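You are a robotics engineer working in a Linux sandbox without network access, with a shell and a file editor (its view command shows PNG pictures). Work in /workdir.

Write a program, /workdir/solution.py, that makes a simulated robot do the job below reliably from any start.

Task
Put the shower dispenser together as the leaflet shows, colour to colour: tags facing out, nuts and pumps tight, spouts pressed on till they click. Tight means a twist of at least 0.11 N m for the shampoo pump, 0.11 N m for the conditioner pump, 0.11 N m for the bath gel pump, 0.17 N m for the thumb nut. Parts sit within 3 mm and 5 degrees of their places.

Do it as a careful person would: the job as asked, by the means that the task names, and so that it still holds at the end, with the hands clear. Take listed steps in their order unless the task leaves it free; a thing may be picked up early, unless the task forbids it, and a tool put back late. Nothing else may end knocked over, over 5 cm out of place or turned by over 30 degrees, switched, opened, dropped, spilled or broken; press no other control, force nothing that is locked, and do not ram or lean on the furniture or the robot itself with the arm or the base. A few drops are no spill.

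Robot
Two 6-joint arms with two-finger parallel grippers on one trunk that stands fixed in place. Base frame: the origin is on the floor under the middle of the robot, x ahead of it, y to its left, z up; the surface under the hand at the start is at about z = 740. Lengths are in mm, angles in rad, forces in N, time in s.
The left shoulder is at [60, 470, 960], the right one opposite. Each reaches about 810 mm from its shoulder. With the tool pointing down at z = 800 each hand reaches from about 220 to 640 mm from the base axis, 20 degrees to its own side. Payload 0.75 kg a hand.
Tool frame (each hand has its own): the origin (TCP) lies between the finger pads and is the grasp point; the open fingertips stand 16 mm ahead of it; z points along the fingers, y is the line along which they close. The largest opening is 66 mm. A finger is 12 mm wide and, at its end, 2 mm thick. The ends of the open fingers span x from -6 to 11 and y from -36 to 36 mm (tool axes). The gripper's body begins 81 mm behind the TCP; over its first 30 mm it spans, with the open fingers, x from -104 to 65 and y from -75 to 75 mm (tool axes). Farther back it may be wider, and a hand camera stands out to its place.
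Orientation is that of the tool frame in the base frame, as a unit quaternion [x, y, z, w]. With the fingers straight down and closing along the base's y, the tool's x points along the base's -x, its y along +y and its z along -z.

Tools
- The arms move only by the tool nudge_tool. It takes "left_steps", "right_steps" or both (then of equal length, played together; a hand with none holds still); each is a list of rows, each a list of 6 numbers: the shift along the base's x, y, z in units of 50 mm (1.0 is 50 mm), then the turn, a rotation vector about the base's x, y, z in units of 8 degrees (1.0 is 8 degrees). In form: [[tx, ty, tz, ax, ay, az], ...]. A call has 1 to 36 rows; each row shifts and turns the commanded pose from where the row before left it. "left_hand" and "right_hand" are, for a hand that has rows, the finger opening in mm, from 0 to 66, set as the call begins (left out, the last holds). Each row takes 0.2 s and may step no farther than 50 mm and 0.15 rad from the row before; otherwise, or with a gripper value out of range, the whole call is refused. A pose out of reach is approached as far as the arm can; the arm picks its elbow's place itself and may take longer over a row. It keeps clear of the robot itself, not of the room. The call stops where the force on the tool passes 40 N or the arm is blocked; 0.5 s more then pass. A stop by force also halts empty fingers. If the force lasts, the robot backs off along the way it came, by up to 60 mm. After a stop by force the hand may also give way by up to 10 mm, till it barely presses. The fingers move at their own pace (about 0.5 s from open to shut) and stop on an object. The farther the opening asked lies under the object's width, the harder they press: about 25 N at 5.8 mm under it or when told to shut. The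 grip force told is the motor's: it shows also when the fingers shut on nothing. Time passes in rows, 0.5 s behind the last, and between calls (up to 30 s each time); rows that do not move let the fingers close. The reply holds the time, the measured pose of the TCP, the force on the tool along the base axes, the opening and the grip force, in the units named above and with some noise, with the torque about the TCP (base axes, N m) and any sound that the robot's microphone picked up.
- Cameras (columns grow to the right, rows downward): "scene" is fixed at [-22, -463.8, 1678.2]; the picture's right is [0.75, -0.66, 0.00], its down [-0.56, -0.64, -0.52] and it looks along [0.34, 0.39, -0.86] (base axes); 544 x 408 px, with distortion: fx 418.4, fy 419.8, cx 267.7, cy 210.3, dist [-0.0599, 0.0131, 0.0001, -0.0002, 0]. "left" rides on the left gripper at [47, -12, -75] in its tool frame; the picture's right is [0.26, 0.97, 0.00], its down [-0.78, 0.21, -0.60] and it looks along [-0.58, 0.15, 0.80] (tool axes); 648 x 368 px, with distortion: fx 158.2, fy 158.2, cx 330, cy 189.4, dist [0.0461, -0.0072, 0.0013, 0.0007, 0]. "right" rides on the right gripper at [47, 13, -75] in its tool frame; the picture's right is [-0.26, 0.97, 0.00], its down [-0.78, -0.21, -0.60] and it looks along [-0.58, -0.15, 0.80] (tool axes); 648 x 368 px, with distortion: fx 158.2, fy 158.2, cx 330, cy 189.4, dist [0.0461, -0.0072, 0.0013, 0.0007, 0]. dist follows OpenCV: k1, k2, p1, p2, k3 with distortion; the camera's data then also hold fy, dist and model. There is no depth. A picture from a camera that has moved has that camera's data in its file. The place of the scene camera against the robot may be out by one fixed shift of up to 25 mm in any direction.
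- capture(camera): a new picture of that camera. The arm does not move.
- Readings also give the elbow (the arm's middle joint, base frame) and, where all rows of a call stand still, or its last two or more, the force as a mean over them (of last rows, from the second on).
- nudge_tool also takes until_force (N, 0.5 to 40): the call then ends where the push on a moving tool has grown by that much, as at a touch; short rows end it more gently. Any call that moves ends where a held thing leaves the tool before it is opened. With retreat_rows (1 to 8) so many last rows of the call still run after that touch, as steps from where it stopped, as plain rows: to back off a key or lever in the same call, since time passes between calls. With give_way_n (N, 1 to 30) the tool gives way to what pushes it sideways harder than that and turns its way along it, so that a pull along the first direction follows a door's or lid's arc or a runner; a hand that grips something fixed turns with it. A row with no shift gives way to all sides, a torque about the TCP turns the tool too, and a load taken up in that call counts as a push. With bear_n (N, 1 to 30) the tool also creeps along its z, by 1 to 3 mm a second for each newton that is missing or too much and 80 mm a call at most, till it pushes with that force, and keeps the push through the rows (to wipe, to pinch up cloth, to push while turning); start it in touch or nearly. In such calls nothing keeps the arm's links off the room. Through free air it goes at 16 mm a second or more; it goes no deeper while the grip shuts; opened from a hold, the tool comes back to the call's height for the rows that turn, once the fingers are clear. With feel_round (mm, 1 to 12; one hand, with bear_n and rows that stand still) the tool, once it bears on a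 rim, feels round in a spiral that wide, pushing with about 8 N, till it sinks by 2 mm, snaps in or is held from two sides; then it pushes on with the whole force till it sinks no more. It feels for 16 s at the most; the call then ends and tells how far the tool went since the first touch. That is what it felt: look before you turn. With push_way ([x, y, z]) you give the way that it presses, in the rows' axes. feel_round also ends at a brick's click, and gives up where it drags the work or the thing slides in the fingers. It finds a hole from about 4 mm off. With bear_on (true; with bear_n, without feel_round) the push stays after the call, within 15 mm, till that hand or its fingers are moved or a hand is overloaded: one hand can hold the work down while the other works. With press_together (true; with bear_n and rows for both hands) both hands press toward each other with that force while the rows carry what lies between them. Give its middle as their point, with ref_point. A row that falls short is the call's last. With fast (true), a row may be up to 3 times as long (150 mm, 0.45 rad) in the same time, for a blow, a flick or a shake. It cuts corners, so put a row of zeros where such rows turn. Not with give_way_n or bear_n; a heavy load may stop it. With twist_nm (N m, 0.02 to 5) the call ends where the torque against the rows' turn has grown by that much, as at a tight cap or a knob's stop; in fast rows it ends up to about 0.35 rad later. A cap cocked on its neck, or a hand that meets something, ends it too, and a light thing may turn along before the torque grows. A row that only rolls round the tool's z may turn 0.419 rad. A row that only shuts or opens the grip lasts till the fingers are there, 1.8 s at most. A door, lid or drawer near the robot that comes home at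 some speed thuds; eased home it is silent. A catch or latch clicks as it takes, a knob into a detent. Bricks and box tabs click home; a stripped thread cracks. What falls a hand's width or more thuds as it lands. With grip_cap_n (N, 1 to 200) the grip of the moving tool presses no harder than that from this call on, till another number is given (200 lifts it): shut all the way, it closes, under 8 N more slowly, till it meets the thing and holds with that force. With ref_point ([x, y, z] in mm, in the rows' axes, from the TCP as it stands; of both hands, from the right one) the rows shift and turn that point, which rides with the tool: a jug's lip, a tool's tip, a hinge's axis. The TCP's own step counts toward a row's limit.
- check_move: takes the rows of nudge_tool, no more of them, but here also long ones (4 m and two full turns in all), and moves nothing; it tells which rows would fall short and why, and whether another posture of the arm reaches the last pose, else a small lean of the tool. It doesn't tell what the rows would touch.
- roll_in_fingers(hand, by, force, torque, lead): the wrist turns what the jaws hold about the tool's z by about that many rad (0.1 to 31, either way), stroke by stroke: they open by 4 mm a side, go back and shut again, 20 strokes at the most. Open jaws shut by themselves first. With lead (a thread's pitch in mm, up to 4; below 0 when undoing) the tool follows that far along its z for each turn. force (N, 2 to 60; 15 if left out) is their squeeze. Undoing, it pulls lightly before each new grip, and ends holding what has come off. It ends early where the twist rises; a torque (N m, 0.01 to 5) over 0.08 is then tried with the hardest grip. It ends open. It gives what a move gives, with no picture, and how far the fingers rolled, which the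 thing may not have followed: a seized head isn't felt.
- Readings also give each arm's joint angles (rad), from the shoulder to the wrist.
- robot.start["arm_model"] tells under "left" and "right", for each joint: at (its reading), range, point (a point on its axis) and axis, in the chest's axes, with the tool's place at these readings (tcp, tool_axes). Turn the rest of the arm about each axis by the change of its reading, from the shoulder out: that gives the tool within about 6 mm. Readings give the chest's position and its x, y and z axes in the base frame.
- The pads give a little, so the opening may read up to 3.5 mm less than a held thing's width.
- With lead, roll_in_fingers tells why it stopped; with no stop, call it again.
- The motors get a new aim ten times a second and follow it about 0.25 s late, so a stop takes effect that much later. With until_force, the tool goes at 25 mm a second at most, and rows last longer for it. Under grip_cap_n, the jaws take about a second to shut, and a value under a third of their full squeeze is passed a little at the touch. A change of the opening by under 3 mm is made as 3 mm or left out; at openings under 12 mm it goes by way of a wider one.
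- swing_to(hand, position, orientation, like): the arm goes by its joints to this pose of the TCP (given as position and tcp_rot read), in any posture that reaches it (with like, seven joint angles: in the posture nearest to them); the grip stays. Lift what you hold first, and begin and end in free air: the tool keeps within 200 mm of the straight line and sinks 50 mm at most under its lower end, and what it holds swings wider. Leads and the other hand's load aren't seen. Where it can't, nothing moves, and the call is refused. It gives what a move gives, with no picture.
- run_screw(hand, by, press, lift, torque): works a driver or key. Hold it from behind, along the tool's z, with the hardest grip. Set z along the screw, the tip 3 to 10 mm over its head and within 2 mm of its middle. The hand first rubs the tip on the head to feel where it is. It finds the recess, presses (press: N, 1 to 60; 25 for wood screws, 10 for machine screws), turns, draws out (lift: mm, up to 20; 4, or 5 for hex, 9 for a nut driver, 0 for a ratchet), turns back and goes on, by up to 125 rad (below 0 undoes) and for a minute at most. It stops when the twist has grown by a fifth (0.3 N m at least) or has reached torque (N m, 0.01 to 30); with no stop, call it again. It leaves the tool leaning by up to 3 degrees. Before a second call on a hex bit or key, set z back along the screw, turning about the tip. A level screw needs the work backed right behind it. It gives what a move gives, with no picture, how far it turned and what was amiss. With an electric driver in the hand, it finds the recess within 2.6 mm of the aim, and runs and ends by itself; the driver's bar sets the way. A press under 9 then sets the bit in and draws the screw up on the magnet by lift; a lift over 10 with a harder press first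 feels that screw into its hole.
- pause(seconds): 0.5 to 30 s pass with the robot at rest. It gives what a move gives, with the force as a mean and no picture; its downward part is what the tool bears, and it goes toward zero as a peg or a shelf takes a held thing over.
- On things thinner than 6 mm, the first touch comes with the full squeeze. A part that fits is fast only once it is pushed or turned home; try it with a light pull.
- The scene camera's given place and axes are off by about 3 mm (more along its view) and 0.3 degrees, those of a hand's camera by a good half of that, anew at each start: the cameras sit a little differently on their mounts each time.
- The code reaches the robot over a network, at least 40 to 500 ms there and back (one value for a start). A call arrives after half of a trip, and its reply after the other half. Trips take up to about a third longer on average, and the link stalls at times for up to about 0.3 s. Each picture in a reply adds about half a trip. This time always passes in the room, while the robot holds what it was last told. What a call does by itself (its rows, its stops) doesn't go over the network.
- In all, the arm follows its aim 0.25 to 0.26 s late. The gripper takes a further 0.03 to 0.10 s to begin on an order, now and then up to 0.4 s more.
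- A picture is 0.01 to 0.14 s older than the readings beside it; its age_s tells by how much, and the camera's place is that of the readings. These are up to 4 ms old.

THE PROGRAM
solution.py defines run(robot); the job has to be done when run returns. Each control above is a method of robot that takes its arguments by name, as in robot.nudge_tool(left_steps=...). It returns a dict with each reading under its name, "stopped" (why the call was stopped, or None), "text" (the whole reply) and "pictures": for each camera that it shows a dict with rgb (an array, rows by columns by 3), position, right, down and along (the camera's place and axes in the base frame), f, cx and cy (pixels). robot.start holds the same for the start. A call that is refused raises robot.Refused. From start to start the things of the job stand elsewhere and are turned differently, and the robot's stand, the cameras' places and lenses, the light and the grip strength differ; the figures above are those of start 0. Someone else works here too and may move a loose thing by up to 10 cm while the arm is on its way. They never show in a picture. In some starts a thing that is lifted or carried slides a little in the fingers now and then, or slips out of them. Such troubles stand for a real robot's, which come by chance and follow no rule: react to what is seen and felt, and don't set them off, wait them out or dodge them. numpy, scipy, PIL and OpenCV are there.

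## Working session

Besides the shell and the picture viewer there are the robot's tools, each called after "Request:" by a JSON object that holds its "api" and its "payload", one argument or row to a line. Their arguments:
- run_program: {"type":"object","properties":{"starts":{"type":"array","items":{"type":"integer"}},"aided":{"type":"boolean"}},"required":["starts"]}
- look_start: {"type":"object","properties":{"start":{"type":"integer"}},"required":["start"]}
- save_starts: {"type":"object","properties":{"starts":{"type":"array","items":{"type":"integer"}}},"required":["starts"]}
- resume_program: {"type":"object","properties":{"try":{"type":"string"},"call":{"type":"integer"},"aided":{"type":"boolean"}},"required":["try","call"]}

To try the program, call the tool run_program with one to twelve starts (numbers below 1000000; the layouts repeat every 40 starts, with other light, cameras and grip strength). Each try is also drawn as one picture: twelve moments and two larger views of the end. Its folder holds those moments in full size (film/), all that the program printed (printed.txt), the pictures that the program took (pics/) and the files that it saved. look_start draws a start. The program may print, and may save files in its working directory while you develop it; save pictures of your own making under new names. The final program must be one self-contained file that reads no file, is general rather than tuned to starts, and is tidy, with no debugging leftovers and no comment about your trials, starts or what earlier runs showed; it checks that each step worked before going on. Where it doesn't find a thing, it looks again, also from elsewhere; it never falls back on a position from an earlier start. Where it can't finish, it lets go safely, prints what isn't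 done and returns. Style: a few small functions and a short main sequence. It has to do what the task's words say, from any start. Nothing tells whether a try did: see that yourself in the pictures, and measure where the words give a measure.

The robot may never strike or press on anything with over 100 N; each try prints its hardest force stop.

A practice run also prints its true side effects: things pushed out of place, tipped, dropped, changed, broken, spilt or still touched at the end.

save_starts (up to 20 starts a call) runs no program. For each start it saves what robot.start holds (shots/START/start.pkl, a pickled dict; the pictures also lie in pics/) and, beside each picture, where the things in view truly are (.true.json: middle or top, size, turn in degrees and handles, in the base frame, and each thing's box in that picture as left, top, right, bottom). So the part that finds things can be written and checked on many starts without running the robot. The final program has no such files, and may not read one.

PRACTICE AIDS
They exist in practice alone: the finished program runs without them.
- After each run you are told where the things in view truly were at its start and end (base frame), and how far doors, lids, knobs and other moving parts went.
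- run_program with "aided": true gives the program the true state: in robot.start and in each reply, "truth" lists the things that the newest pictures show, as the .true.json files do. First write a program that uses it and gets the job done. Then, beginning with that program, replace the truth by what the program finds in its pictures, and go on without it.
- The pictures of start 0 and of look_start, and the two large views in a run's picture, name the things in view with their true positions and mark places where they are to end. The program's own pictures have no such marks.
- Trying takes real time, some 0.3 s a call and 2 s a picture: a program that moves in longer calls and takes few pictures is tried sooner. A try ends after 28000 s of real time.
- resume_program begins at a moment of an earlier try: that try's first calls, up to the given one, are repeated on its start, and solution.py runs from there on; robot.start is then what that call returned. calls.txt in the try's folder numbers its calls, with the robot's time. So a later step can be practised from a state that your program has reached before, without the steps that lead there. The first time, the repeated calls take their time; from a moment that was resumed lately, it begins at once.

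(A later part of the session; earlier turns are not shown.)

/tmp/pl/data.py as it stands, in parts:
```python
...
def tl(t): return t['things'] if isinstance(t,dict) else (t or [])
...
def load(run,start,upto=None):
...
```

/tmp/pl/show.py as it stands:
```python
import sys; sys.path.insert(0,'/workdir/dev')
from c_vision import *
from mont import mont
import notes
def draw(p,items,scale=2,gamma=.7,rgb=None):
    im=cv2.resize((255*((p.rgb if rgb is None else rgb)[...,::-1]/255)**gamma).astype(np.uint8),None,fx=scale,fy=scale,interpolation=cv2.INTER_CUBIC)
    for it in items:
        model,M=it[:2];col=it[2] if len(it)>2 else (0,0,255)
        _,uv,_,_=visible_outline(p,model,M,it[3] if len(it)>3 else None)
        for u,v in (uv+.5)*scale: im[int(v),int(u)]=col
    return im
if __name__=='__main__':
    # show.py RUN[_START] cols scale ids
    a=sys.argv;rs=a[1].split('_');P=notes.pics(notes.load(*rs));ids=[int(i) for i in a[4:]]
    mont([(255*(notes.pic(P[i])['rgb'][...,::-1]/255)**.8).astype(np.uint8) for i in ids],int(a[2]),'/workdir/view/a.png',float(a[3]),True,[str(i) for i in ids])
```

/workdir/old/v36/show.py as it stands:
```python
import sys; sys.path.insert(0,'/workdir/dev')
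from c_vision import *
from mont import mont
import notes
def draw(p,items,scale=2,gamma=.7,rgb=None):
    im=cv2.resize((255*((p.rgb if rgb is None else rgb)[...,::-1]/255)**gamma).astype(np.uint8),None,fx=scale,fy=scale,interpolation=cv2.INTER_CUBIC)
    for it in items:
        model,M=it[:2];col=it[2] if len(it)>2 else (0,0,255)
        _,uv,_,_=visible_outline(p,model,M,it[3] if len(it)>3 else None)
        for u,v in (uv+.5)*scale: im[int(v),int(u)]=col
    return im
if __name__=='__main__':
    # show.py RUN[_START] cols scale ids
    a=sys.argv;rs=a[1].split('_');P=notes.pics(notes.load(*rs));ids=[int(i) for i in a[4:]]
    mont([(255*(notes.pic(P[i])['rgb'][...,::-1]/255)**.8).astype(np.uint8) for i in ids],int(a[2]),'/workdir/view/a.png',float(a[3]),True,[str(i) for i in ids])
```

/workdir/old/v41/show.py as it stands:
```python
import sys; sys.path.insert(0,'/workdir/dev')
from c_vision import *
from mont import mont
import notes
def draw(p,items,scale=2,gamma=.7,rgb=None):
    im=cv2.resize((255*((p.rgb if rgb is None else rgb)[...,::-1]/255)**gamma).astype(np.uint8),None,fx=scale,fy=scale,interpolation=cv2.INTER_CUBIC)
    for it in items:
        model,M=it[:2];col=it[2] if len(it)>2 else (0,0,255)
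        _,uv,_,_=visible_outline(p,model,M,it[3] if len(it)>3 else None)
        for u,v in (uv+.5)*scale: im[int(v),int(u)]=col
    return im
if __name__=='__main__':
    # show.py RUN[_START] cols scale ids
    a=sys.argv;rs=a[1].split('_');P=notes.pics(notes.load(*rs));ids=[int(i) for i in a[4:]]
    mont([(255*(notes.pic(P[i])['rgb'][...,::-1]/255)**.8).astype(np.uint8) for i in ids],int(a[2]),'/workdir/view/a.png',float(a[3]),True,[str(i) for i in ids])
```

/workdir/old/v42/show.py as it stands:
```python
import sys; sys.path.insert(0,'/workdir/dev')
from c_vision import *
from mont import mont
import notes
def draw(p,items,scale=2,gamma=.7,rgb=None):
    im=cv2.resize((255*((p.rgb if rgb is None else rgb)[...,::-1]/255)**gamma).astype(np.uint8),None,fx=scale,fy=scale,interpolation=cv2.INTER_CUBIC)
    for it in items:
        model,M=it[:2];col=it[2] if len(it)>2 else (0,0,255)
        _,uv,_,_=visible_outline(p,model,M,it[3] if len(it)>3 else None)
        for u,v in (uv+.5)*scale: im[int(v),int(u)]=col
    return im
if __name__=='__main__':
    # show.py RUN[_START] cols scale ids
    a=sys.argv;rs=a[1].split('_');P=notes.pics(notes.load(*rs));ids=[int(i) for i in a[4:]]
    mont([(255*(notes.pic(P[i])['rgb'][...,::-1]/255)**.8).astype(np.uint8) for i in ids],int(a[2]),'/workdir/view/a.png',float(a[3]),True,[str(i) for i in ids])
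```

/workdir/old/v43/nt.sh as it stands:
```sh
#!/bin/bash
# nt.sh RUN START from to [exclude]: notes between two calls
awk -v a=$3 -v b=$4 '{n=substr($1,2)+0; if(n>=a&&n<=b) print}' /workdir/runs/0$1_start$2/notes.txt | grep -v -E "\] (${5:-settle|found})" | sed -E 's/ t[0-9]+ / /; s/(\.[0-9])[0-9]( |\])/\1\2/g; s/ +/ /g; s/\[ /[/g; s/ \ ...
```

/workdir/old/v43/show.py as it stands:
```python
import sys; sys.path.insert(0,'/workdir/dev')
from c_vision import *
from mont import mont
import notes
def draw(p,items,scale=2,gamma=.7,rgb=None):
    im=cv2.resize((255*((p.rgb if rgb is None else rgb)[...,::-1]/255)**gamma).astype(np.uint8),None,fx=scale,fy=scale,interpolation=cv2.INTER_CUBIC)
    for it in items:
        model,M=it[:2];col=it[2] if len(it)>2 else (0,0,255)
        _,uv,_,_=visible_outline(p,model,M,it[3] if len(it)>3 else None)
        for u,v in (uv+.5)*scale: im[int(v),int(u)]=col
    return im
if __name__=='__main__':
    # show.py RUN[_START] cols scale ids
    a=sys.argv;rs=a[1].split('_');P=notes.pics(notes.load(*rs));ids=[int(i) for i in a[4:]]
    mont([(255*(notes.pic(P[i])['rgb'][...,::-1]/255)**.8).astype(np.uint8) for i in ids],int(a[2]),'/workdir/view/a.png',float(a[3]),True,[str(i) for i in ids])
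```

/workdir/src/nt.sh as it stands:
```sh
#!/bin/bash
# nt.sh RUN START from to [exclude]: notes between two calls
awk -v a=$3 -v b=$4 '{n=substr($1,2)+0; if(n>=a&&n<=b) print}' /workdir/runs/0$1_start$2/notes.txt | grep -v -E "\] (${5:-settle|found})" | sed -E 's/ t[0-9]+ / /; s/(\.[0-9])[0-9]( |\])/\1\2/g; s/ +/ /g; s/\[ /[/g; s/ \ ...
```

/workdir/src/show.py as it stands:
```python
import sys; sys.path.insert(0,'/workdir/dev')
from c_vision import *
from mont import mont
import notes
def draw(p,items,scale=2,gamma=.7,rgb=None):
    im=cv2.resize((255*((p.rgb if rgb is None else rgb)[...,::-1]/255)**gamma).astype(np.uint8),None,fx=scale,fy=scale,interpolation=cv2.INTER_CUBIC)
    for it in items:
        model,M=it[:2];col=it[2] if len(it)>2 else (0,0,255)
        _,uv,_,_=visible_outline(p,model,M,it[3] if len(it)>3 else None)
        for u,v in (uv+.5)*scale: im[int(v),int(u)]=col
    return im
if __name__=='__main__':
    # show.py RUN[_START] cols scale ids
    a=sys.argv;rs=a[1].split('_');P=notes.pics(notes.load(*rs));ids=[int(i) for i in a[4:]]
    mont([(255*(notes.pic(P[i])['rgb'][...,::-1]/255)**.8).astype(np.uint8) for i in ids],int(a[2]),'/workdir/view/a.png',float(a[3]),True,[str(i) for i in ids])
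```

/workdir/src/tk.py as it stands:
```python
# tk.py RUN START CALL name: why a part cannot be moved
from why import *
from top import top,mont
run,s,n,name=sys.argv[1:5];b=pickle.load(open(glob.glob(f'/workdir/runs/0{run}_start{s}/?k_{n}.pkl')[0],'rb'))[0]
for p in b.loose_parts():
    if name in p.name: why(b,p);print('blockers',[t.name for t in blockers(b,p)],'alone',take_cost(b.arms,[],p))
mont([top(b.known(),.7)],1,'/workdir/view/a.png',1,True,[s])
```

```bash
cd /workdir/src; cat e_plan.py
```

```text
from d_arm import *  # DEV

# ---------------------------------------------------------------- keeping clear

GRIPPER_BLOCKS = ((-19, 19, -75.5, 75.5, -99, -78), (-36, 19, -21, 21, -135, -88), (-112, -60, -25, 25, -136, -94),
                  (-60, -36, -12, 12, -135, -114), (19, 66, -28, 28, -94, -69), (-32, 32, -32, 32, -200, -135))
ROBOT_BASE = (-300, 168, -650, 650, 0, 833, 0)
BASE_MARGIN, MARGIN = 11.0, np.array([0.1, 0.035, 0.1, 0.1, 0.08, 0.1])
PARKED_HAND = {"left": (120, 390, 390, 600, 1070, 1400, 0), "right": (120, 390, -600, -390, 1070, 1400, 0)}


def skin(corners, step=9.0):
    """Points all over the hull of some corners."""
    points = []
    for a, b, c in corners[ConvexHull(corners).simplices]:
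        n = int(max(norm(a - b), norm(b - c), norm(c - a)) / step) + 1
        points += [a + (b - a) * i / n + (c - a) * j / n for i in range(n + 1) for j in range(n + 1 - i)]
    points = np.r_[corners, points]
    return points[np.unique((points / step * 1.3).round(), axis=0, return_index=True)[1]]


@lru_cache(None)
def gripper_skin(opening):
    wedge = np.r_[box(-4, 9, 0, 2.5, 16, 16), box(26, 26, 6, 29, -43, -56), box(-29, -29, 6, 29, -50, -58), box(-19, 19, 7, 28, -76, -76)]
    pair = [skin((wedge + [0, opening / 2, 0]) * [1, s, 1], 6.0) for s in (-1, 1)]
    return np.vstack(pair + [skin(box(*block), 12.0) for block in GRIPPER_BLOCKS])


def in_reach(arm, tool):
    return norm(tool[:3, 3] - tool[:3, 2] * HAND - SHOULDER[arm.side]) < UPPER + FOREARM


def leaning(tool):
    return 1.2 * np.arccos(min(1, -tool[2, 2]))


class Room:
    """What a hand has to keep off: the robot itself, and some things, given as (thing, pose); and the x of the table's edge."""

    def __init__(self, poses, edge=0.0):
        self.poses, self.edge = poses, edge
        placed = [(np.eye(4), s) for s in (*PARKED_HAND.values(), ROBOT_BASE)]
        placed += [(pose, s) for thing, pose in poses for s in thing.solids]
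        solids = np.array([s for _, s in placed], float)
        self.half, self.grown = (solids[:, 1:6:2] - solids[:, 0:6:2]) / 2, solids[:, 6]
        self.into = np.array([inv(pose @ shift(*c)) for (pose, _), c in zip(placed, solids[:, 0:6:2] + self.half)])
        self.strains = {}

    def distances(self, points, which):
        into = self.into[which]
        out = np.maximum(abs(into[:, :3, :3] @ points.T + into[:, :3, 3:]) - self.half[which][:, :, None], 0) ** 2
        return np.sqrt(np.maximum(np.sqrt(out[:, 0] + out[:, 1]) - self.grown[which][:, None], 0) ** 2 + out[:, 2])

    def distance(self, points, side="left", cap=40.0):
        """How far each point is from the nearest solid, as far as one arm is concerned."""
        near = self.distances(points[::max(1, len(points) // 50)], slice(None)).min(1) < cap + 30
        near[list(PARKED_HAND).index(side)] = False
        return self.distances(points, near).min(0, initial=cap)

    def clearance(self, arm, q, opening, load=None):
        """How far the hand, the forearm and a load (points in the tool's frame) stay from everything.

        The fingertips count as farther off than they are, since they are meant to come close.
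        """
        f = arm.calibration.trunk(arm.side) @ frames(arm.side, q + arm.calibration.bend(arm.side, q))
        hand = gripper_skin(2 * round(opening / 2))
        points = apply(f[6], hand)
        if points[:, 0].min() < ROBOT_BASE[1] + 50:
            over = np.maximum(apply(forward(arm.side, q), hand)[:, ::2] - ROBOT_BASE[1::4], 0)
            if norm(over, axis=1).min() < BASE_MARGIN:
                return 0.0
        free = np.minimum(self.distance(points, arm.side, 30), points[:, 2] - TABLE)
        least = (free * np.interp(hand[:, 2], [-20, 5], [1, 5])).min()
        least = min(least, self.distance(np.linspace(f[2, :3, 3], f[3, :3, 3], 10), arm.side, 68).min() - 38)
        if load is not None:
            points = apply(f[6], load)
            least = min(least, self.distance(points, arm.side).min(), points[:, 2].min() - TABLE)
        return least

    def strain(self, arm, tool, opening, way):
        """What speaks against coming to a tool pose from `way` off; infinite where it cannot be done."""
        if not in_reach(arm, tool):
            return np.inf
        key = (arm.side, opening, (np.r_[tool.ravel(), way].round(2) + 0.0).tobytes())
        if key not in self.strains:
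            self.strains[key], path, free = np.inf, [], np.inf
            for offset in (0 * way, way / 2, way, -3 * UP):
                path.append(arm.joints(shift(*offset) @ tool, MARGIN))
                if path[-1] is None or abs(path[-1] - path[0]).max() > 1.0:
                    return np.inf
            for q in path[:3]:
                free = min(free, self.clearance(arm, q, opening))
                if free < 2.5:
                    return np.inf
            _, _, elbow, _, wrist, _ = np.min(path, 0)
            stretch = np.maximum(0, [path[0][1] - 1.1, 0.95 - path[0][2], 0.75 - elbow, 0.6 - wrist]) @ [40, 5, 8, 6]
            self.strains[key] = 12 / free + stretch + 0.15 * abs(path[0][[3, 5]]).sum() + leaning(tool)
        return self.strains[key]


def load_points(thing, pose):
    return apply(pose, thing.model.points[::max(1, len(thing.model.points) // 250)])


def home(arm, x=270):
    out = np.sign(SHOULDER[arm.side][1])
    return inverse(arm.side, shift(x, 500 * out, 1090) @ tool_down(-0.5 * out))


def ways_up(arm, q):
    """Stops that lead from some joint readings up into free air, ever higher."""
    yield [q]
    tool = forward(arm.side, q)
    for height in (45, 100, 170, 250):
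        wrist = tool[:3, 3] - tool[:3, 2] * HAND - SHOULDER[arm.side] + height * UP
        inward = min(0, np.sqrt(max(598 ** 2 - wrist[2] ** 2, 150 ** 2)) - norm(wrist[:2])) * unit(wrist[:2])
        stop = inverse(arm.side, shift(*inward, height) @ tool)
        if stop is not None and abs(stop - q).max() < 1.8:
            yield [q, np.clip(stop, JOINT_LOW + 0.03, JOINT_HIGH - 0.03)]


def wander(arm, trees, clear, tries):
    """Grow two trees of ways by random steps till they can be joined; gives the stops from one root to the other."""
    rng = np.random.default_rng(0)
    for k in range(tries):
        own, other = trees[k % 3 // 2], trees[1 - k % 3 // 2]
        way = own[rng.integers(len(own), size=2).max()]
        step = rng.normal(size=6) * np.repeat(rng.random(2) * [80, 0.5], 3)
        q = arm.joints(moved(arm.tool(way[-1]), step))
        if q is not None and abs(q - way[-1]).max() < 1.5 and clear([way[-1], q]):
            own += [way + up for up in islice(ways_up(arm, q), 0, None, 3) if clear(up)]
            meet = min(other, key=lambda way: norm(way[-1] - own[-1][-1]) * rng.uniform(1, 1.5))
            if clear([own[-1][-1], meet[-1]]):
                rest, stops = (own[-1] + meet[::-1])[::1 if own is trees[0] else -1], []
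                while len(rest) > 1:
                    stops.append(rest[0])
                    rest = rest[max((j for j in range(2, len(rest)) if clear([rest[0], rest[j]])), default=1):]
                return stops + rest
    return None


def route(room, arm, start, goal, opening, thing=None, in_hand=None, tries=0):
    """Joint readings, one a row, that lead clear of everything from start to goal; None if none are found."""
    load = None if thing is None else load_points(thing, in_hand)
    ends = [(forward(arm.side, q)[:3, 3], room.clearance(arm, q, opening, load)) for q in (start, goal)]
    upright = isinstance(thing, Refill) and max(tilt_of(forward(arm.side, q) @ in_hand) for q in (start, goal)) + 0.25

    @lru_cache(None)
    def leg(a, b, straight=False):
        if a > b:
            return leg(b, a) and leg(b, a)[::-1]
        rows, since = [np.array(a)], 0.0
        for q in arm.sweep(np.array(a), np.array(b), 10.5, straight) or [None]:
            if q is None or upright and tilt_of(forward(arm.side, q) @ in_hand) > upright:
                return None if straight else leg(a, b, True)
            at, free = forward(arm.side, q)[:3, 3], room.clearance(arm, q, opening, load)
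            if free < min(12 if tries else 18, *(0.7 * own + 0.06 * norm(at - end) - 1 for end, own in ends)):
                return None
            since += 10.5
            if since >= min(42, 1.6 * free):
                rows, since = rows + [q], 0.0
        return rows + [np.array(b)] * (since > 0)

    def clear(stops):
        return all(leg(tuple(a), tuple(b)) for a, b in zip(stops, stops[1:]))

    trees = [list(filter(clear, ways_up(arm, q))) for q in (start, goal)]
    ways = sorted(product(enumerate(trees[0]), enumerate(trees[1])), key=lambda pair: pair[0][0] + pair[1][0])
    ways = (out + middle + into[::-1] for middle, ((_, out), (_, into)) in product(([], [home(arm, 400)], [home(arm)]), ways))
    stops = next(filter(clear, ways), None) or wander(arm, trees, clear, tries)
    return stops and [q for a, b in zip(stops, stops[1:]) for q in leg(tuple(a), tuple(b))[1:]]


# ---------------------------------------------------------------- choosing hand and grip

Hold = namedtuple("Hold", "cost arm grip width pose way then", defaults=[None] * 3)
SET_DOWN = 6.5
WIDE, NARROW = 16, 10


def way_up(thing, pose, grip, ledges=()):
    """The rise from a grip that takes the fingers clear of the thing, and the thing clear of its ledges."""
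    return UP * max(thing.top(pose) - pose[2] @ grip[:, 3] + 45, max(ledges, default=0) + 20)


def ranked(room, holds, spare):
    """Those of some holds that an open hand can come to, each with its strain added, the cheapest first."""
    queue = [(hold.cost + leaning(hold.pose @ hold.grip) + 0.4, False, k) for k, hold in enumerate(holds)]
    heapify(queue)
    while queue:
        cost, final, k = heappop(queue)
        hold = holds[k]
        if final:
            yield hold._replace(cost=cost)
        else:
            strain = room.strain(hold.arm, hold.pose @ hold.grip, min(66, hold.width + spare), hold.way)
            if strain < np.inf:
                heappush(queue, (hold.cost + strain, True, k))


def all_holds(arms, thing):
    return [Hold(cost, arm, grip, width) for (cost, grip, width), arm in product(thing.grips, arms)]


def fresh_holds(arms, thing):
    """All holds of a thing; those like one that has been chosen again and again cost more."""
    def repeats(hold):
        return sum(old.arm is hold.arm and norm((old.grip - hold.grip)[:3, :3]) < 0.5 for old in thing.tried)
    return [hold._replace(cost=hold.cost + 1.5 * max(0, repeats(hold) - 1)) for hold in all_holds(arms, thing)]


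def takes(room, holds, thing, pose):
    """Those of the holds by which a thing can be taken from a pose, from above or along the fingers.

    A grip is made a little shallower where the fingertips would meet what the thing lies on.
    """
    pose = shift(z=max(0, TABLE - thing.bottom(pose))) @ pose
    options = []
    for hold, askew in product(holds, (0, *thing.askew) if thing.top(pose) < TABLE + 90 else [0]):
        tool = pose @ hold.grip @ PADS @ turn(0, askew * DEG) @ inv(PADS)
        if tool[2, 2] < -0.5 and in_reach(hold.arm, tool):
            half = min(66, hold.width + WIDE) / 2 + 2.5
            tips = apply(tool, box(-4, 9, -half, half, 16, 16)[::2]) + np.arange(thing.shallow + 1)[:, None, None] * UP
            free = np.minimum(room.distance(tips.reshape(-1, 3), cap=2).reshape(-1, 4), tips[:, :, 2] - TABLE).min(1)
            for rise in np.flatnonzero(free > 0.9)[:1]:
                grip = inv(pose) @ shift(z=rise) @ pose @ hold.grip
                first = Hold(hold.cost + rise ** 2 / 16 + abs(askew) / 4, hold.arm, grip, hold.width, shift(z=rise) @ tool @ inv(grip), way_up(thing, pose, grip))
                options += [first] + [first._replace(cost=first.cost + 2, way=10 * UP - 55 * tool[:3, 2])] * int(tool[2, 2] > -0.95)
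    return ranked(room, options, WIDE)


def puts(room, holds, thing, goal, ledges=()):
    """Those of the holds by which a thing can be put down at a goal, or in a pose that looks the same."""
    goals, ways = [goal @ spin for spin in thing.alike], [way_up(thing, goal, hold.grip, ledges) for hold in holds]
    return ranked(room, [Hold(*hold[:4], pose, way, hold) for hold, way in zip(holds, ways) for pose in goals
                         if pose[2] @ hold.grip[:, 2] < 0.1], NARROW)


def free_spots(room, thing, rest, near):
    """Poses just above the bare table with room around them, those near to a point first."""
    rest = shift(*-apply(rest, thing.model.centre)[:2]) @ rest
    yaws = np.arange(0, 2 * np.pi / (len(thing.alike) if rest[2, 2] > 0.9 else 1), np.pi / 4)
    spots = []
    for x, y, yaw in product(range(225, 600, 35), range(-525, 526, 35), yaws):
        pose = on_table(x, y, yaw, SET_DOWN) @ rest
        points = load_points(thing, pose)[::10]
        free = min(room.distance(np.r_[points, points + 70 * UP], cap=60).min(), points[:, 0].min() - room.edge - 25)
        if free > 18:
            spots.append((np.hypot(x - near[0], 2 * (y - near[1])) / 2 - 3 * free, pose))
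    return [pose for _, pose in sorted(spots, key=itemgetter(0))]


def usual_holds(arms, thing):
    return [hold for hold in all_holds(arms, thing) if hold.cost <= 2]


def set_downs(room, holds, thing, onward, near):
    """Ways to set a thing down on the table so that one of the onward holds can take it again, if possible upright."""
    found = []
    for rest in (rest for rest in thing.rests if holds and onward and thing.bottom(rest) < 2):
        for k, spot in enumerate(free_spots(room, thing, rest, near)[:400] if not found else ()):
            for put in islice(puts(room, holds[:12], thing, spot), 1):
                found += [put._replace(cost=put.cost + take.cost + 3) for take in islice(takes(room, onward, thing, shift(z=-SET_DOWN) @ spot), 1)]
            if k > 40 and len(found) > 15:
                break
    return sorted(found, key=itemgetter(0))[:6]


def transfers(room, arms, holds, thing, goal):
    """Ways to bring a held thing to a goal, or else to a spot where it can be gripped anew, the best first."""
    def direct(some, count):
        firm = [hold._replace(cost=hold.cost + thing.shy * max(0, -hold.grip[2, 0])) for hold in some if hold.width > thing.firm - 6]
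        return list(islice(puts(room, firm, thing, goal, thing.ledges), count))

    found = direct(holds, 6)
    if not found or found[0].cost > 11:
        onward = [put for hold in usual_holds(arms, thing) for put in direct([hold], 1)]
        found += set_downs(room, holds, thing, onward, (250, 0))
    return sorted(found, key=itemgetter(0)) or set_downs(room, holds, thing, usual_holds(arms, thing), (350, 0))


def best_stroke(room, arms, thing, place):
    """How to turn a part on its thread with the least ado: (worth, arm, grip, first angle, last angle)."""
    height, width = thing.hold
    angles, best = np.arange(-24, 25) * 15 * DEG, (0,)
    for lean, arm in product(range(0, 61, 6), arms):
        grip = shift(z=height + 3 * ramp(lean, 0, 30)) @ tool_down(0, lean * DEG) @ shift(z=-PADS[2, 3])
        low, last = None, None
        for angle in angles if best[0] < (6 if lean < 12 else 3.2) / (1 + lean / 40) else ():
            tool = place @ turn(2, angle) @ grip
            q = arm.joints(tool) if room.strain(arm, tool, width + NARROW, 30 * UP) < 8 else None
            low = angle if q is None or last is None or abs(q - last).max() > 0.6 else max(low, angle - 5.5)
            last = q
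            best = max(best, ((angle - low) / (1 + lean / 40), arm, grip, angle, low), key=itemgetter(0))
    return best


# ---------------------------------------------------------------- making room


AWKWARD = 11.0
FOOTPRINT = np.array(list(product(np.linspace(-145, 145, 25), np.linspace(-55, 55, 10), [5.0])))


def covered(poses, part):
    """Whether one of some things lies on a part."""
    return Room(poses).distance(load_points(part, shift(z=12) @ part.pose)).min() == 0


def take_cost(arms, poses, part):
    """How awkward it is to take a part from among some other things."""
    if covered([(thing, pose) for thing, pose in poses if isinstance(thing, Pump)], part):
        return 50.0
    return next(takes(Room(poses), fresh_holds(arms, part), part, part.pose), [99.0])[0]


def dragged(pose, point, pull):
    """The poses that the holder goes through when it is dragged by one of its points."""
    poses, count = [pose], int(norm(pull) / 14) + 1
    for _ in range(count):
        x, y, _ = poses[-1][:3, :3] @ point
        spin = (x * pull[1] - y * pull[0]) / count / (x * x + y * y + 140 ** 2)
        poses.append(moved(poses[-1], [pull[0] / count + spin * y, pull[1] / count - spin * x, 0, 0, 0, spin]))
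    return poses


def remoteness(pose, parts):
    """How badly the places of some parts lie for the hands, with the holder at a pose. The plate is hard to hand over."""
    total = max(0, 270 - apply(pose, FOOTPRINT)[:, 0].min()) / 10
    for part in parts:
        far = [norm((pose @ part.place)[:2, 3] - shoulder[:2]) for shoulder in SHOULDER.values()]
        if isinstance(part, Plate) or len(parts) == 1:
            total += np.interp(far[int(part.pose[1, 3] < 0)], [560, 630, 1000], [0, 8, 160])
        else:
            total += max(0, min(far) - 575) / (8 if isinstance(part, Nut) else 25)
    return total


def in_the_way(parts, way):
    """Those of some loose parts that the holder meets on a way, or comes too close to at its end."""
    passed, reached = (cKDTree(np.vstack([apply(pose, FOOTPRINT)[:, :2] for pose in poses])) for poses in (way, way[-1:]))
    spots = {part: load_points(part, part.pose)[::4, :2] for part in parts}
    return [part for part in parts if passed.query(spots[part])[0].min() < 7 or len(way) > 1 and reached.query(spots[part])[0].min() < 18]


def pulls(room, arms, holder, parts):
    """Ways to drag the holder, the best for fitting some parts first: (cost, hold, poses on the way)."""
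    fixed = Room([(thing, pose) for thing, pose in room.poses if isinstance(thing, (Fixture, Plate))])
    free = min(14, fixed.distance(apply(holder.pose, FOOTPRINT)).min() - 1)
    loose = [thing for thing, _ in room.poses if thing.place is not None and thing.seat is None]
    holds = {(hold.arm, round(hold.grip[0, 3] / 100)): hold for hold in list(takes(room, all_holds(arms, holder), holder, holder.pose))[::-1]}
    queue = []
    for length, angle, hold in product((30, 60, 90, 130, 180), range(0, 360, 20), holds.values()):
        way = dragged(holder.pose, hold.grip[:3, 3], apply(turn(2, angle * DEG), (length, 0, 0)))
        if apply(way[-1], FOOTPRINT)[:, 0].min() > room.edge + 30:
            heappush(queue, (remoteness(way[-1], parts) + 3 + length / 150 + hold.cost / 5, False, len(queue), hold, way))
    while queue:
        cost, final, k, hold, way = heappop(queue)
        if final:
            yield cost, hold, way
        elif all(fixed.distance(apply(pose, FOOTPRINT)).min() > free for pose in way) and can_drag(room, holder, hold, way):
            heappush(queue, (cost + 3 * len(in_the_way(loose, way)), True, k, hold, way))


def can_drag(room, thing, hold, way):
    """Whether a hand can go along with a thing and what sits on it."""
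    def then(step):
        return Room([(other, step @ pose if other is thing or thing.seat is not None and other.seat is not None else pose) for other, pose in room.poses])
    return all(then(pose @ inv(way[0])).strain(hold.arm, pose @ hold.grip, hold.width + NARROW, hold.way) < 9 for pose in way[:0:-3])


def slides(room, arms, stand, goals):
    """For those of some poses to which a hand can slide the pump stand: (hold, poses on the way)."""
    holds = list(islice(takes(room, all_holds(arms, stand), stand, stand.pose), 30))
    for way in ([stand.pose, *line(stand.pose, goal, 12)] for goal in goals):
        yield from islice(((hold, way) for hold in holds if can_drag(room, stand, hold, way)), 1)


def stand_shifts(room, arms, stand, part):
    """Ways to slide the pump stand aside, so that a part is easier to take: (cost, hold, poses on the way)."""
    others = [(thing, pose) for thing, pose in room.poses if thing not in (stand, part)]
    around, found = Room([*others, (part, part.pose)]), []
    goals = [moved(stand.first_pose, [*apply(turn(2, angle * DEG), (length, 0, 0)), 0, 0, yaw * DEG])
             for (length, yaw), angle in product(((35, 0), (35, 18), (35, -18), (75, 0), (120, 0)), range(0, 360, 30))]
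    for hold, way in slides(room, arms, stand, goals):
        touches = [(around.distance(load_points(stand, pose)) < 4).sum() for pose in way]
        cost = max(touches) - touches[0] + norm(gap(stand.first_pose, way[-1]) * [1, 1, 0, 0, 0, 100]) / 20
        found.append((take_cost(arms, [*others, (stand, way[-1])], part) + cost, hold, way))
    return sorted(found, key=itemgetter(0))
```

```bash
cd /workdir/src; ./nt.sh 56 224 872 905 | head -50; echo; ./nt.sh 56 207 545 660 "settle" | head -60; ./nt.sh 56 207 1001 1110 "settle|sink|raked|stroke" | head -30
```

```text
[872 p140] raked 0.7 [2.9 0.9 8.2 -0.0 0.1 0.1]
[873 p140] sink [-1.0 -1.4 7.4 -0.1 -0.2 -0.9]
[874 p140] raked 1 [1.8 0.4 -0.5 -0.4 1.3 -0.2]
[875 p140] sink [-0.5 -0.6 -1.0 -0.1 -0.1 -0.6]
[876 p141] in hand conditioner spout [0.5 0.0 -0.6 0.0 -5.3 -0.0]
[876 p141] passed 5.0 TRUE [-0.3 0.4 1.2] yaw -1 tilt 2
[876 p141] yaw 0.5 TRUE [-0.3 0.4 1.2] yaw -1 tilt 2
[877 p141] press 9 [-2.1 0.5 -0.0 -0.0 -0.5 -0.0] [7.6, 10.6, 15.7] snap
[880 p141] placed TRUE [-1. -0.5 0.] yaw -3 tilt 0
[882 p142] learn 0.8 723 before [-0.4 0.7 0.1 0.4 0.0 -0.0] holder [438.7 -51.6 -103.7] chi 2
[882 p142] spout angle -2.5 TRUE [-1. -0.5 0.] yaw -3 tilt 0
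[882 p142] ===== bath gel spout real 1953
[882 p142] chose bath gel spout right 4.1 24 [425.7 -125.7 898.] 16.0 0
[883 p142] STOPPED stopped in row 13 (right hand): the force on the tool passed its limit at 58 N (the readings are from after the stop)
[883 p142] TROUBLE the right arm was stopped: stopped in row 13 (right hand): the force on the tool passed its limit at 58 N (the readings are from af
[885 p142] chose bath gel spout right 4.1 24 [425.7 -125.7 898.] 16.0 0
[886 p142] STOPPED stopped in row 5 (right hand): the force on the tool passed its limit at 46 N (the readings are from after the stop)
[886 p142] TROUBLE the right arm was stopped: stopped in row 5 (right hand): the force on the tool passed its limit at 46 N (the readings are from aft
[888 p142] chose bath gel spout right 5.6 24 [425.7 -125.7 898.] 16.0 0
[889 p142] STOPPED stopped in row 5 (right hand): the force on the tool passed its limit at 46 N (the readings are from after the stop)
[889 p142] TROUBLE the right arm was stopped: stopped in row 5 (right hand): the force on the tool passed its limit at 46 N (the readings are from aft
[891 p142] chose bath gel spout right 6.3 24 [425.7 -125.7 898.] 16.0 0
[893 p143] locate bath gel spout 0.0 0 [0. 0. 0. 0. 0. 0.] TRUE [12.7 30.2 -0.7] yaw -6 tilt 0
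[894 p143] STOPPED stopped in row 2 (right hand): the force on the tool passed its limit at 42 N (the readings are from after the stop)
[894 p143] TROUBLE the right arm was stopped: stopped in row 2 (right hand): the force on the tool passed its limit at 42 N (the readings are from aft
[902 p146] propped bath gel spout 0.9 27 [550.8 -303.9 853.2 -25.6 63.5 -112.0]

[545 p101] edges 0.7 94
[545 p101] in hand bath gel pump [0.1 0.2 0.1 0.0 -1. -0.0]
[545 p101] learn 0.6 264 before [0.8 -1.0 0.5 -0.2 0.3 -0.0] holder [394.4 -47.7 -88.8] chi 1
[545 p101] hover TRUE [1. -4. -4.5] yaw 89 tilt 7
[552 p101] sink [2.6 0.3 120.9 0.3 -0.9 0.0]
[553 p101] raked 0.7 [3.0 0.4 121.2 -0.1 -0.0 0.0]
[554 p101] sink [1.3 -0.8 121.3 0.5 -0.4 -0.2]
[555 p101] raked 1 [4.3 1.4 120.8 -0.3 0.0 -0.1]
[556 p101] sink [1.7 -1.9 121.4 0.4 -0.6 -0.2]
[557 p101] raked 1.3 [4.9 3.4 120.2 -0.1 0.0 -0.2]
[558 p101] sink [1.7 -0.8 120.7 0.6 -0.4 -0.2]
[559 p101] raked 0.7 [1.0 3.3 115. -0.2 0.9 -0.3]
[562 p101] sink [0.8 1.4 101.8 0.3 -0.4 0.2]
[563 p101] raked 1.7 [2.9 1.7 93.1 -1.0 1.0 0.1]
[564 p101] sink [0.2 -1.9 92.8 -0.0 -0.2 0.4]
[565 p102] edges 0.7 93
[565 p102] in hand bath gel pump [-0.2 0. 0.0 -0.0 -0.7 -0.0]
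[565 p102] passed 0.5 TRUE [2.1 -5.6 -3.1] yaw 93 tilt 8
[572 p102] sink [2.7 3.6 26.1 -0.4 -0.9 1.4]
[572 p102] TROUBLE the bath gel pump does not go in
[580 p105] propped bath gel pump 0.3 25 [423.3 -29.0 867.8 6.5 -47.2 -48.1]
[605 p117] edge 195.00
[605 p117] found shampoo spout [0.7 0.8] [282.4 -308.7 738.0 -0.0 -0.0 -21.6]
[605 p117] found conditioner spout [0.8 0.7] [254.8 -258.4 738.0 0.1 0.0 -159.1]
[605 p117] found bath gel spout [0.6 0.6] [297.8 -475.2 741.2 -0.0 -0.0 -67.8]
[605 p117] propped bath gel pump 0.2 64 [295.4 -456.1 929.0 -91.5 26.2 3.7]
[612 p120] propped bath gel pump 0.2 92 [310.3 -395.3 793.9 90.7 -21.4 20.0]
[618 p123] propped bath gel pump 0.3 60 [373.9 -54.3 888.6 126.4 -116.8 -28.9]
[638 p132] propped bath gel pump 0.2 37 [656.8 -387.5 894.8 -98.9 39.2 113.3]
[644 p135] propped bath gel pump 0.2 36 [641.5 -91.7 895.0 -107.4 -67.0 -52.9]
[657 p141] TROUBLE the bath gel pump is not to be seen
[1001 p297] TROUBLE the bath gel pump is not to be seen
[1010 p300] propped bath gel pump 0.4 70 [534.3 -9.8 911.2 -26.6 78.4 55.0]
[1035 p312] edge 195.00
[1035 p312] found shampoo spout [0.7 0.8] [282.4 -308.7 737.9 -0.0 -0.0 -21.8]
[1035 p312] found conditioner spout [0.8 0.7] [254.6 -258.5 738.2 0.0 0.1 -159.3]
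[1035 p312] propped bath gel pump 0.3 36 [330.3 -570.6 906.9 106.4 50.8 -83.0]
[1035 p312] found bath gel spout [0.8 0.5] [298.1 -475.1 740.9 -0.0 -0.0 -68.5]
[1042 p315] propped bath gel pump 0.3 118 [448.9 -496.6 829.8 -60.7 -54.7 -50.2]
[1048 p318] propped bath gel pump 0.8 98 [400.4 -24.2 857.8 156.6 51.4 -28.5]
[1050 p319] locate bath gel pump 0.1 13 [1.6 2.1 0.2 -0.9 1.2 -0.1] TRUE [121.6 -227.9 -59.7] yaw -72 tilt 66
[1056 p322] propped bath gel pump 0.2 42 [391.7 21.2 911.1 -38.4 26.0 30.6]
[1081 p334] edge 195.00
[1081 p334] found shampoo spout [0.7 0.8] [282.4 -308.6 737.7 -0.0 -0.0 -21.4]
[1081 p334] found conditioner spout [0.8 0.7] [254.7 -258.8 738.0 0.1 0.1 -159.]
[1081 p334] found bath gel spout [0.8 0.6] [297.6 -475.1 740.9 -0.0 -0. -67.8]
[1081 p334] propped bath gel pump 0.7 34 [702.0 26.7 778.7 -96.9 48.3 93.2]
[1088 p337] propped bath gel pump 0.4 64 [376.5 -239.7 917.2 73.1 -32.1 -135.4]
[1094 p340] propped bath gel pump 0.7 246 [150.5 -137.4 846.8 -85.5 -23.5 129.7]
[1094 p340] chose bath gel pump right 4.9 33 [400.9 -122.6 878.] 64.0 0
[1096 p341] locate bath gel pump 0.9 184 [0.1 -0.4 1.1 0.2 1.2 0.6] TRUE [-0.1 2.1 -1.] yaw -165 tilt 66
[1102 p341] grasp 33 31.9 29.0 [0.2 -0.5 -0.1 0.2 -0.1 0.1]
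[1104 p342] edges 0.7 133
[1104 p342] in hand bath gel pump [-0.0 0.5 -0.0 -0.0 0.3 -0.0]
[1106 p343] edges 0.6 126
[1106 p343] in hand bath gel pump [0.0 -0.3 -0.2 0.3 0.3 0.6]
[1106 p343] learn 0.7 399 before [0.0 0.1 -1.4 -0.0 0.4 -0.1] holder [394.3 -47.7 -88.7] chi 1
[1106 p343] hover TRUE [1.2 1.1 -1.1] yaw -169 tilt 1
```

```bash
cd /workdir/src; grep -E "stand" ../runs/056_start224/notes.txt | cut -c1-170; python3 - <<'E'
from data import *
L=notes.load('056','224');last=None
for l in L:
    r=l['r']
    c=[(t['centre'],t['yaw'],t.get('tilt')) for t in tl(r.get('truth')) if 'pump stand' in t['name']]
    if c and c!=last: print(l['n'],c,r.get('right_position'));last=c
E
grep -h "found pump stand" ../runs/05[046]*/notes.txt | cut -c1-120; ls -d ../runs/05[046]* | wc -l; python3 tk.py 56 224 883 "bath gel spout" | tail -3
```

```text
[53 t86 p24] found pump stand [0.51 0.74] [ 498.39 -356.71  740.88   -0.41   -0.26   90.7 ]
[53 t86 p24] found tag stand [0.59 0.86] [403.32 223.79 740.31  -0.07   0.29  99.78]
[53 t84 p24] found pump stand [0.49 0.77] [ 576.13 -236.9   741.86   -0.47   -0.25   80.66]
[53 t80 p24] found pump stand [0.49 0.65] [ 486.87 -259.75  740.62   -0.45   -0.64   85.67]
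[53 t83 p24] found pump stand [0.45 0.95] [ 420.14 -295.35  740.31   -0.22    0.02   91.63]
[53 t105 p24] found pump stand [0.49 0.51] [ 488.18 -250.56  741.33   -0.03   -0.18   90.29]
[53 t84 p24] found pump stand [0.59 0.89] [ 485.18 -346.85  740.64   -0.19   -0.45   90.32]
[53 t84 p24] found pump stand [0.48 0.93] [ 540.8  -199.01  740.98    0.07    0.02   90.14]
[53 t98 p24] found pump stand [0.55 0.67] [ 514.1  -382.18  740.87   -0.84   -0.44   89.44]
[53 t100 p24] found pump stand [0.54 0.94] [ 624.67 -277.73  741.1     0.07   -0.45  102.44]
[57 t90 p26] found pump stand [0.57 0.79] [ 512.9  -347.21  740.84   -0.48   -0.88   89.5 ]
[53 t92 p24] found pump stand [0.46 0.81] [ 584.79 -238.31  740.52    0.06    0.03   75.27]
[53 t88 p24] found pump stand [0.43 0.72] [ 503.51 -228.28  741.62    0.17   -0.42   72.58]
[53 t88 p24] found pump stand [0.55 0.97] [ 541.19 -348.62  740.17   -0.05   -0.02   90.35]
[53 t90 p24] found pump stand [0.45 0.88] [ 538.82 -199.01  740.55   -0.05   -0.01   89.93]
[53 t90 p24] found pump stand [0.53 0.88] [ 484.64 -300.18  740.39   -0.18   -0.18   90.19]
[53 t88 p24] found pump stand [0.49 0.92] [ 522.38 -234.67  740.05    0.42   -0.17   91.36]
[53 t94 p24] found pump stand [0.51 0.76] [ 477.54 -244.69  740.74   -0.37    0.05   72.81]
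[53 t98 p24] found pump stand [0.52 0.87] [ 484.08 -204.69  740.06   -0.25   -0.51   86.74]
[53 t90 p24] found pump stand [0.5  0.71] [ 578.72 -270.55  740.03    0.07   -0.07   84.3 ]
[53 t96 p24] found pump stand [0.44 0.89] [ 532.75 -399.85  740.38   -0.04    0.23   90.  ]
[53 t80 p24] found pump stand [0.53 0.84] [ 483.82 -175.61  740.26    0.04   -0.49   79.06]
[53 t80 p24] found pump stand [0.5  0.84] [ 481.43 -253.65  740.11   -0.15   -0.57   90.28]
[53 t82 p24] found pump stand [0.51 0.9 ] [ 489.27 -226.    739.97    0.13   -0.42  101.1 ]
[53 t83 p24] found pump stand [0.57 0.82] [ 512.88 -349.77  740.52   -0.14   -0.3    89.48]
[53 t103 p24] found pump stand [0.49 0.77] [ 584.51 -240.89  739.51    0.16    0.29   74.97]
[57 t95 p26] found pump stand [0.46 0.89] [ 481.06 -257.97  739.77   -0.07   -0.5    91.92]
[57 t106 p26] found pump stand [0.42 0.93] [ 536.02 -302.75  741.15   -0.04   -0.22   93.  ]
[53 t100 p24] found pump stand [0.55 0.7 ] [ 503.04 -300.98  740.05   -0.27    0.08   75.82]
[53 t107 p24] found pump stand [0.48 0.77] [ 479.49 -256.08  739.48    0.06   -0.42   88.95]
[53 t85 p24] found pump stand [0.46 0.86] [ 547.54 -290.61  740.42    0.28   -0.22   94.68]
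[53 t83 p24] found pump stand [0.51 0.67] [ 513.05 -294.56  739.65   -0.2     0.59   71.77]
[53 t83 p24] found pump stand [0.48 0.75] [ 439.66 -324.84  739.33    0.15   -0.1    88.42]
[53 t94 p24] found pump stand [0.5  0.68] [ 532.35 -286.77  737.6     0.37    0.38   78.36]
[53 t86 p24] found pump stand [0.51 0.74] [ 498.39 -356.71  740.88   -0.41   -0.26   90.7 ]
[53 t83 p24] found pump stand [0.51 0.5 ] [ 589.31 -257.39  740.11   -0.23   -0.25   89.16]
[53 t87 p24] found pump stand [0.42 0.87] [ 510.53 -301.79  742.02    0.46    0.3   118.93]
[53 t86 p24] found pump stand [0.49 0.58] [ 486.52 -315.77  741.21    0.36   -0.47  103.91]
36
   right 24 6.7 [ 426. -126.  898.] way [ 0.  0. 45.] free [np.float64(18.8), np.float64(30.0)] True True 0.2
   right 24 7.2 [ 426. -126.  898.] way [ 0.  0. 43.] free [np.float64(24.2), np.float64(30.0)] True True 0.2
blockers [] alone 0.7184901921104352
```

View /workdir/view/a.png

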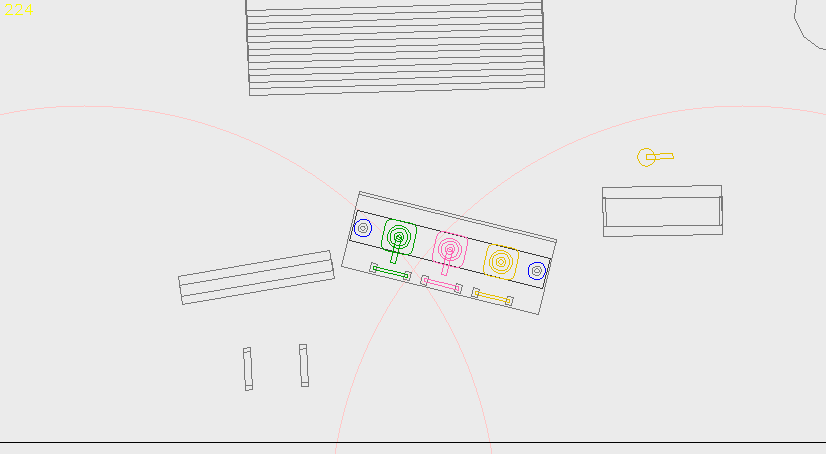

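```bash
cd /workdir/src; grep -E "locate|TROUBLE|=====" ../runs/056_start224/notes.txt | cut -c1-110 | sed -n '22,75p' | grep -E "pump|spout|nut"; python3 show.py 56_224 3 0.9 17 121 123 129 137 143
```

```text
[336 t614 p77] ===== thumb nut real 756
[338 t623 p78] locate thumb nut 0.79 62 [-0.24  0.66  0.14 -0.03  0.04 -0.  ] TRUE [ 2.   0.6 -1. ] yaw 129 ti
[450 t818 p86] ===== thumb nut real 972
[453 t828 p87] locate thumb nut 0.86 66 [-0.31 -1.73 -0.49  0.    0.05 -0.  ] TRUE [ 2.7  2.1 -0.6] yaw -91 ti
[529 t960 p94] ===== shampoo pump real 1116
[531 t970 p95] locate shampoo pump 0.96 214 [ 1.95 -0.71  0.61  0.07  0.22 -0.09] TRUE [ 1.4  1.2 -3.5] yaw 90
[617 t1162 p103] ===== conditioner pump real 1337
[620 t1175 p104] locate conditioner pump 0.84 165 [-0.43 -0.09  0.73  0.07  1.37 -0.05] TRUE [ 2.9  0.5 -2.7] 
[683 t1280 p111] ===== bath gel pump real 1455
[685 t1294 p112] locate bath gel pump 0.92 206 [11.12  3.38 -0.22 -0.03 -1.06  3.85] TRUE [ 0.6 -3.2 -1.5] yaw
[688 t1314 p113] locate bath gel pump 0.68 69 [ 3.02  4.13  1.2  -0.6  -1.23  1.62] TRUE [ 2.1 -0.6 -2.8] yaw 
[691 t1332 p114] locate bath gel pump 0.84 179 [ -4.49 -17.23   1.58   1.75  -0.66  -7.08] TRUE [ 0.6 -2.  -6.
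[693 t1344 p115] locate bath gel pump 0.85 233 [ 0.08  1.04 -0.42  0.    0.17  0.33] TRUE [ 1.5 -1.8 -6.1] yaw
[709 t1377 p117] locate bath gel pump 0.90 185 [ -0.91  13.35 -17.8    3.18   2.25   1.09] TRUE [-1.7 -0.1 -0.
[711 t1382 p118] locate bath gel pump 0.89 185 [-0.32 -0.44  1.   -0.41 -0.01 -0.04] TRUE [-2.2  0.1 -1.7] yaw
[732 t1425 p123] locate bath gel pump 0.91 219 [-0.5   2.57  1.4  -1.42 -0.06 -0.67] TRUE [ 0.7  2.1 -1.1] yaw
[806 t1569 p130] ===== shampoo spout real 1796
[808 t1580 p131] locate shampoo spout 0.80 77 [ 2.69 -1.8  -1.64 -0.01 -0.07 -0.99] TRUE [-0.5  1.5 -2.1] yaw 
[823 t1610 p133] locate shampoo spout 0.92 88 [ 2.68 -2.84 -1.06 -0.02  0.04 -4.45] TRUE [-1.5  0.  -1.7] yaw 
[850 t1667 p137] ===== conditioner spout real 1894
[853 t1677 p138] locate conditioner spout 0.85 82 [ 1.09 -2.18 -0.51 -0.13 -0.    1.1 ] TRUE [ 0.7 -4.1  1.1] 
[882 t1732 p142] ===== bath gel spout real 1953
[893 t1761 p143] locate bath gel spout 0.00 0 [0. 0. 0. 0. 0. 0.] TRUE [12.7 30.2 -0.7] yaw -6 tilt 0
[930 t1830 p159] locate bath gel spout 0.48 53 [-2.05  0.19  0.01 -0.   -0.01  1.03] TRUE [ 0.9 -1.   0.7] yaw
```

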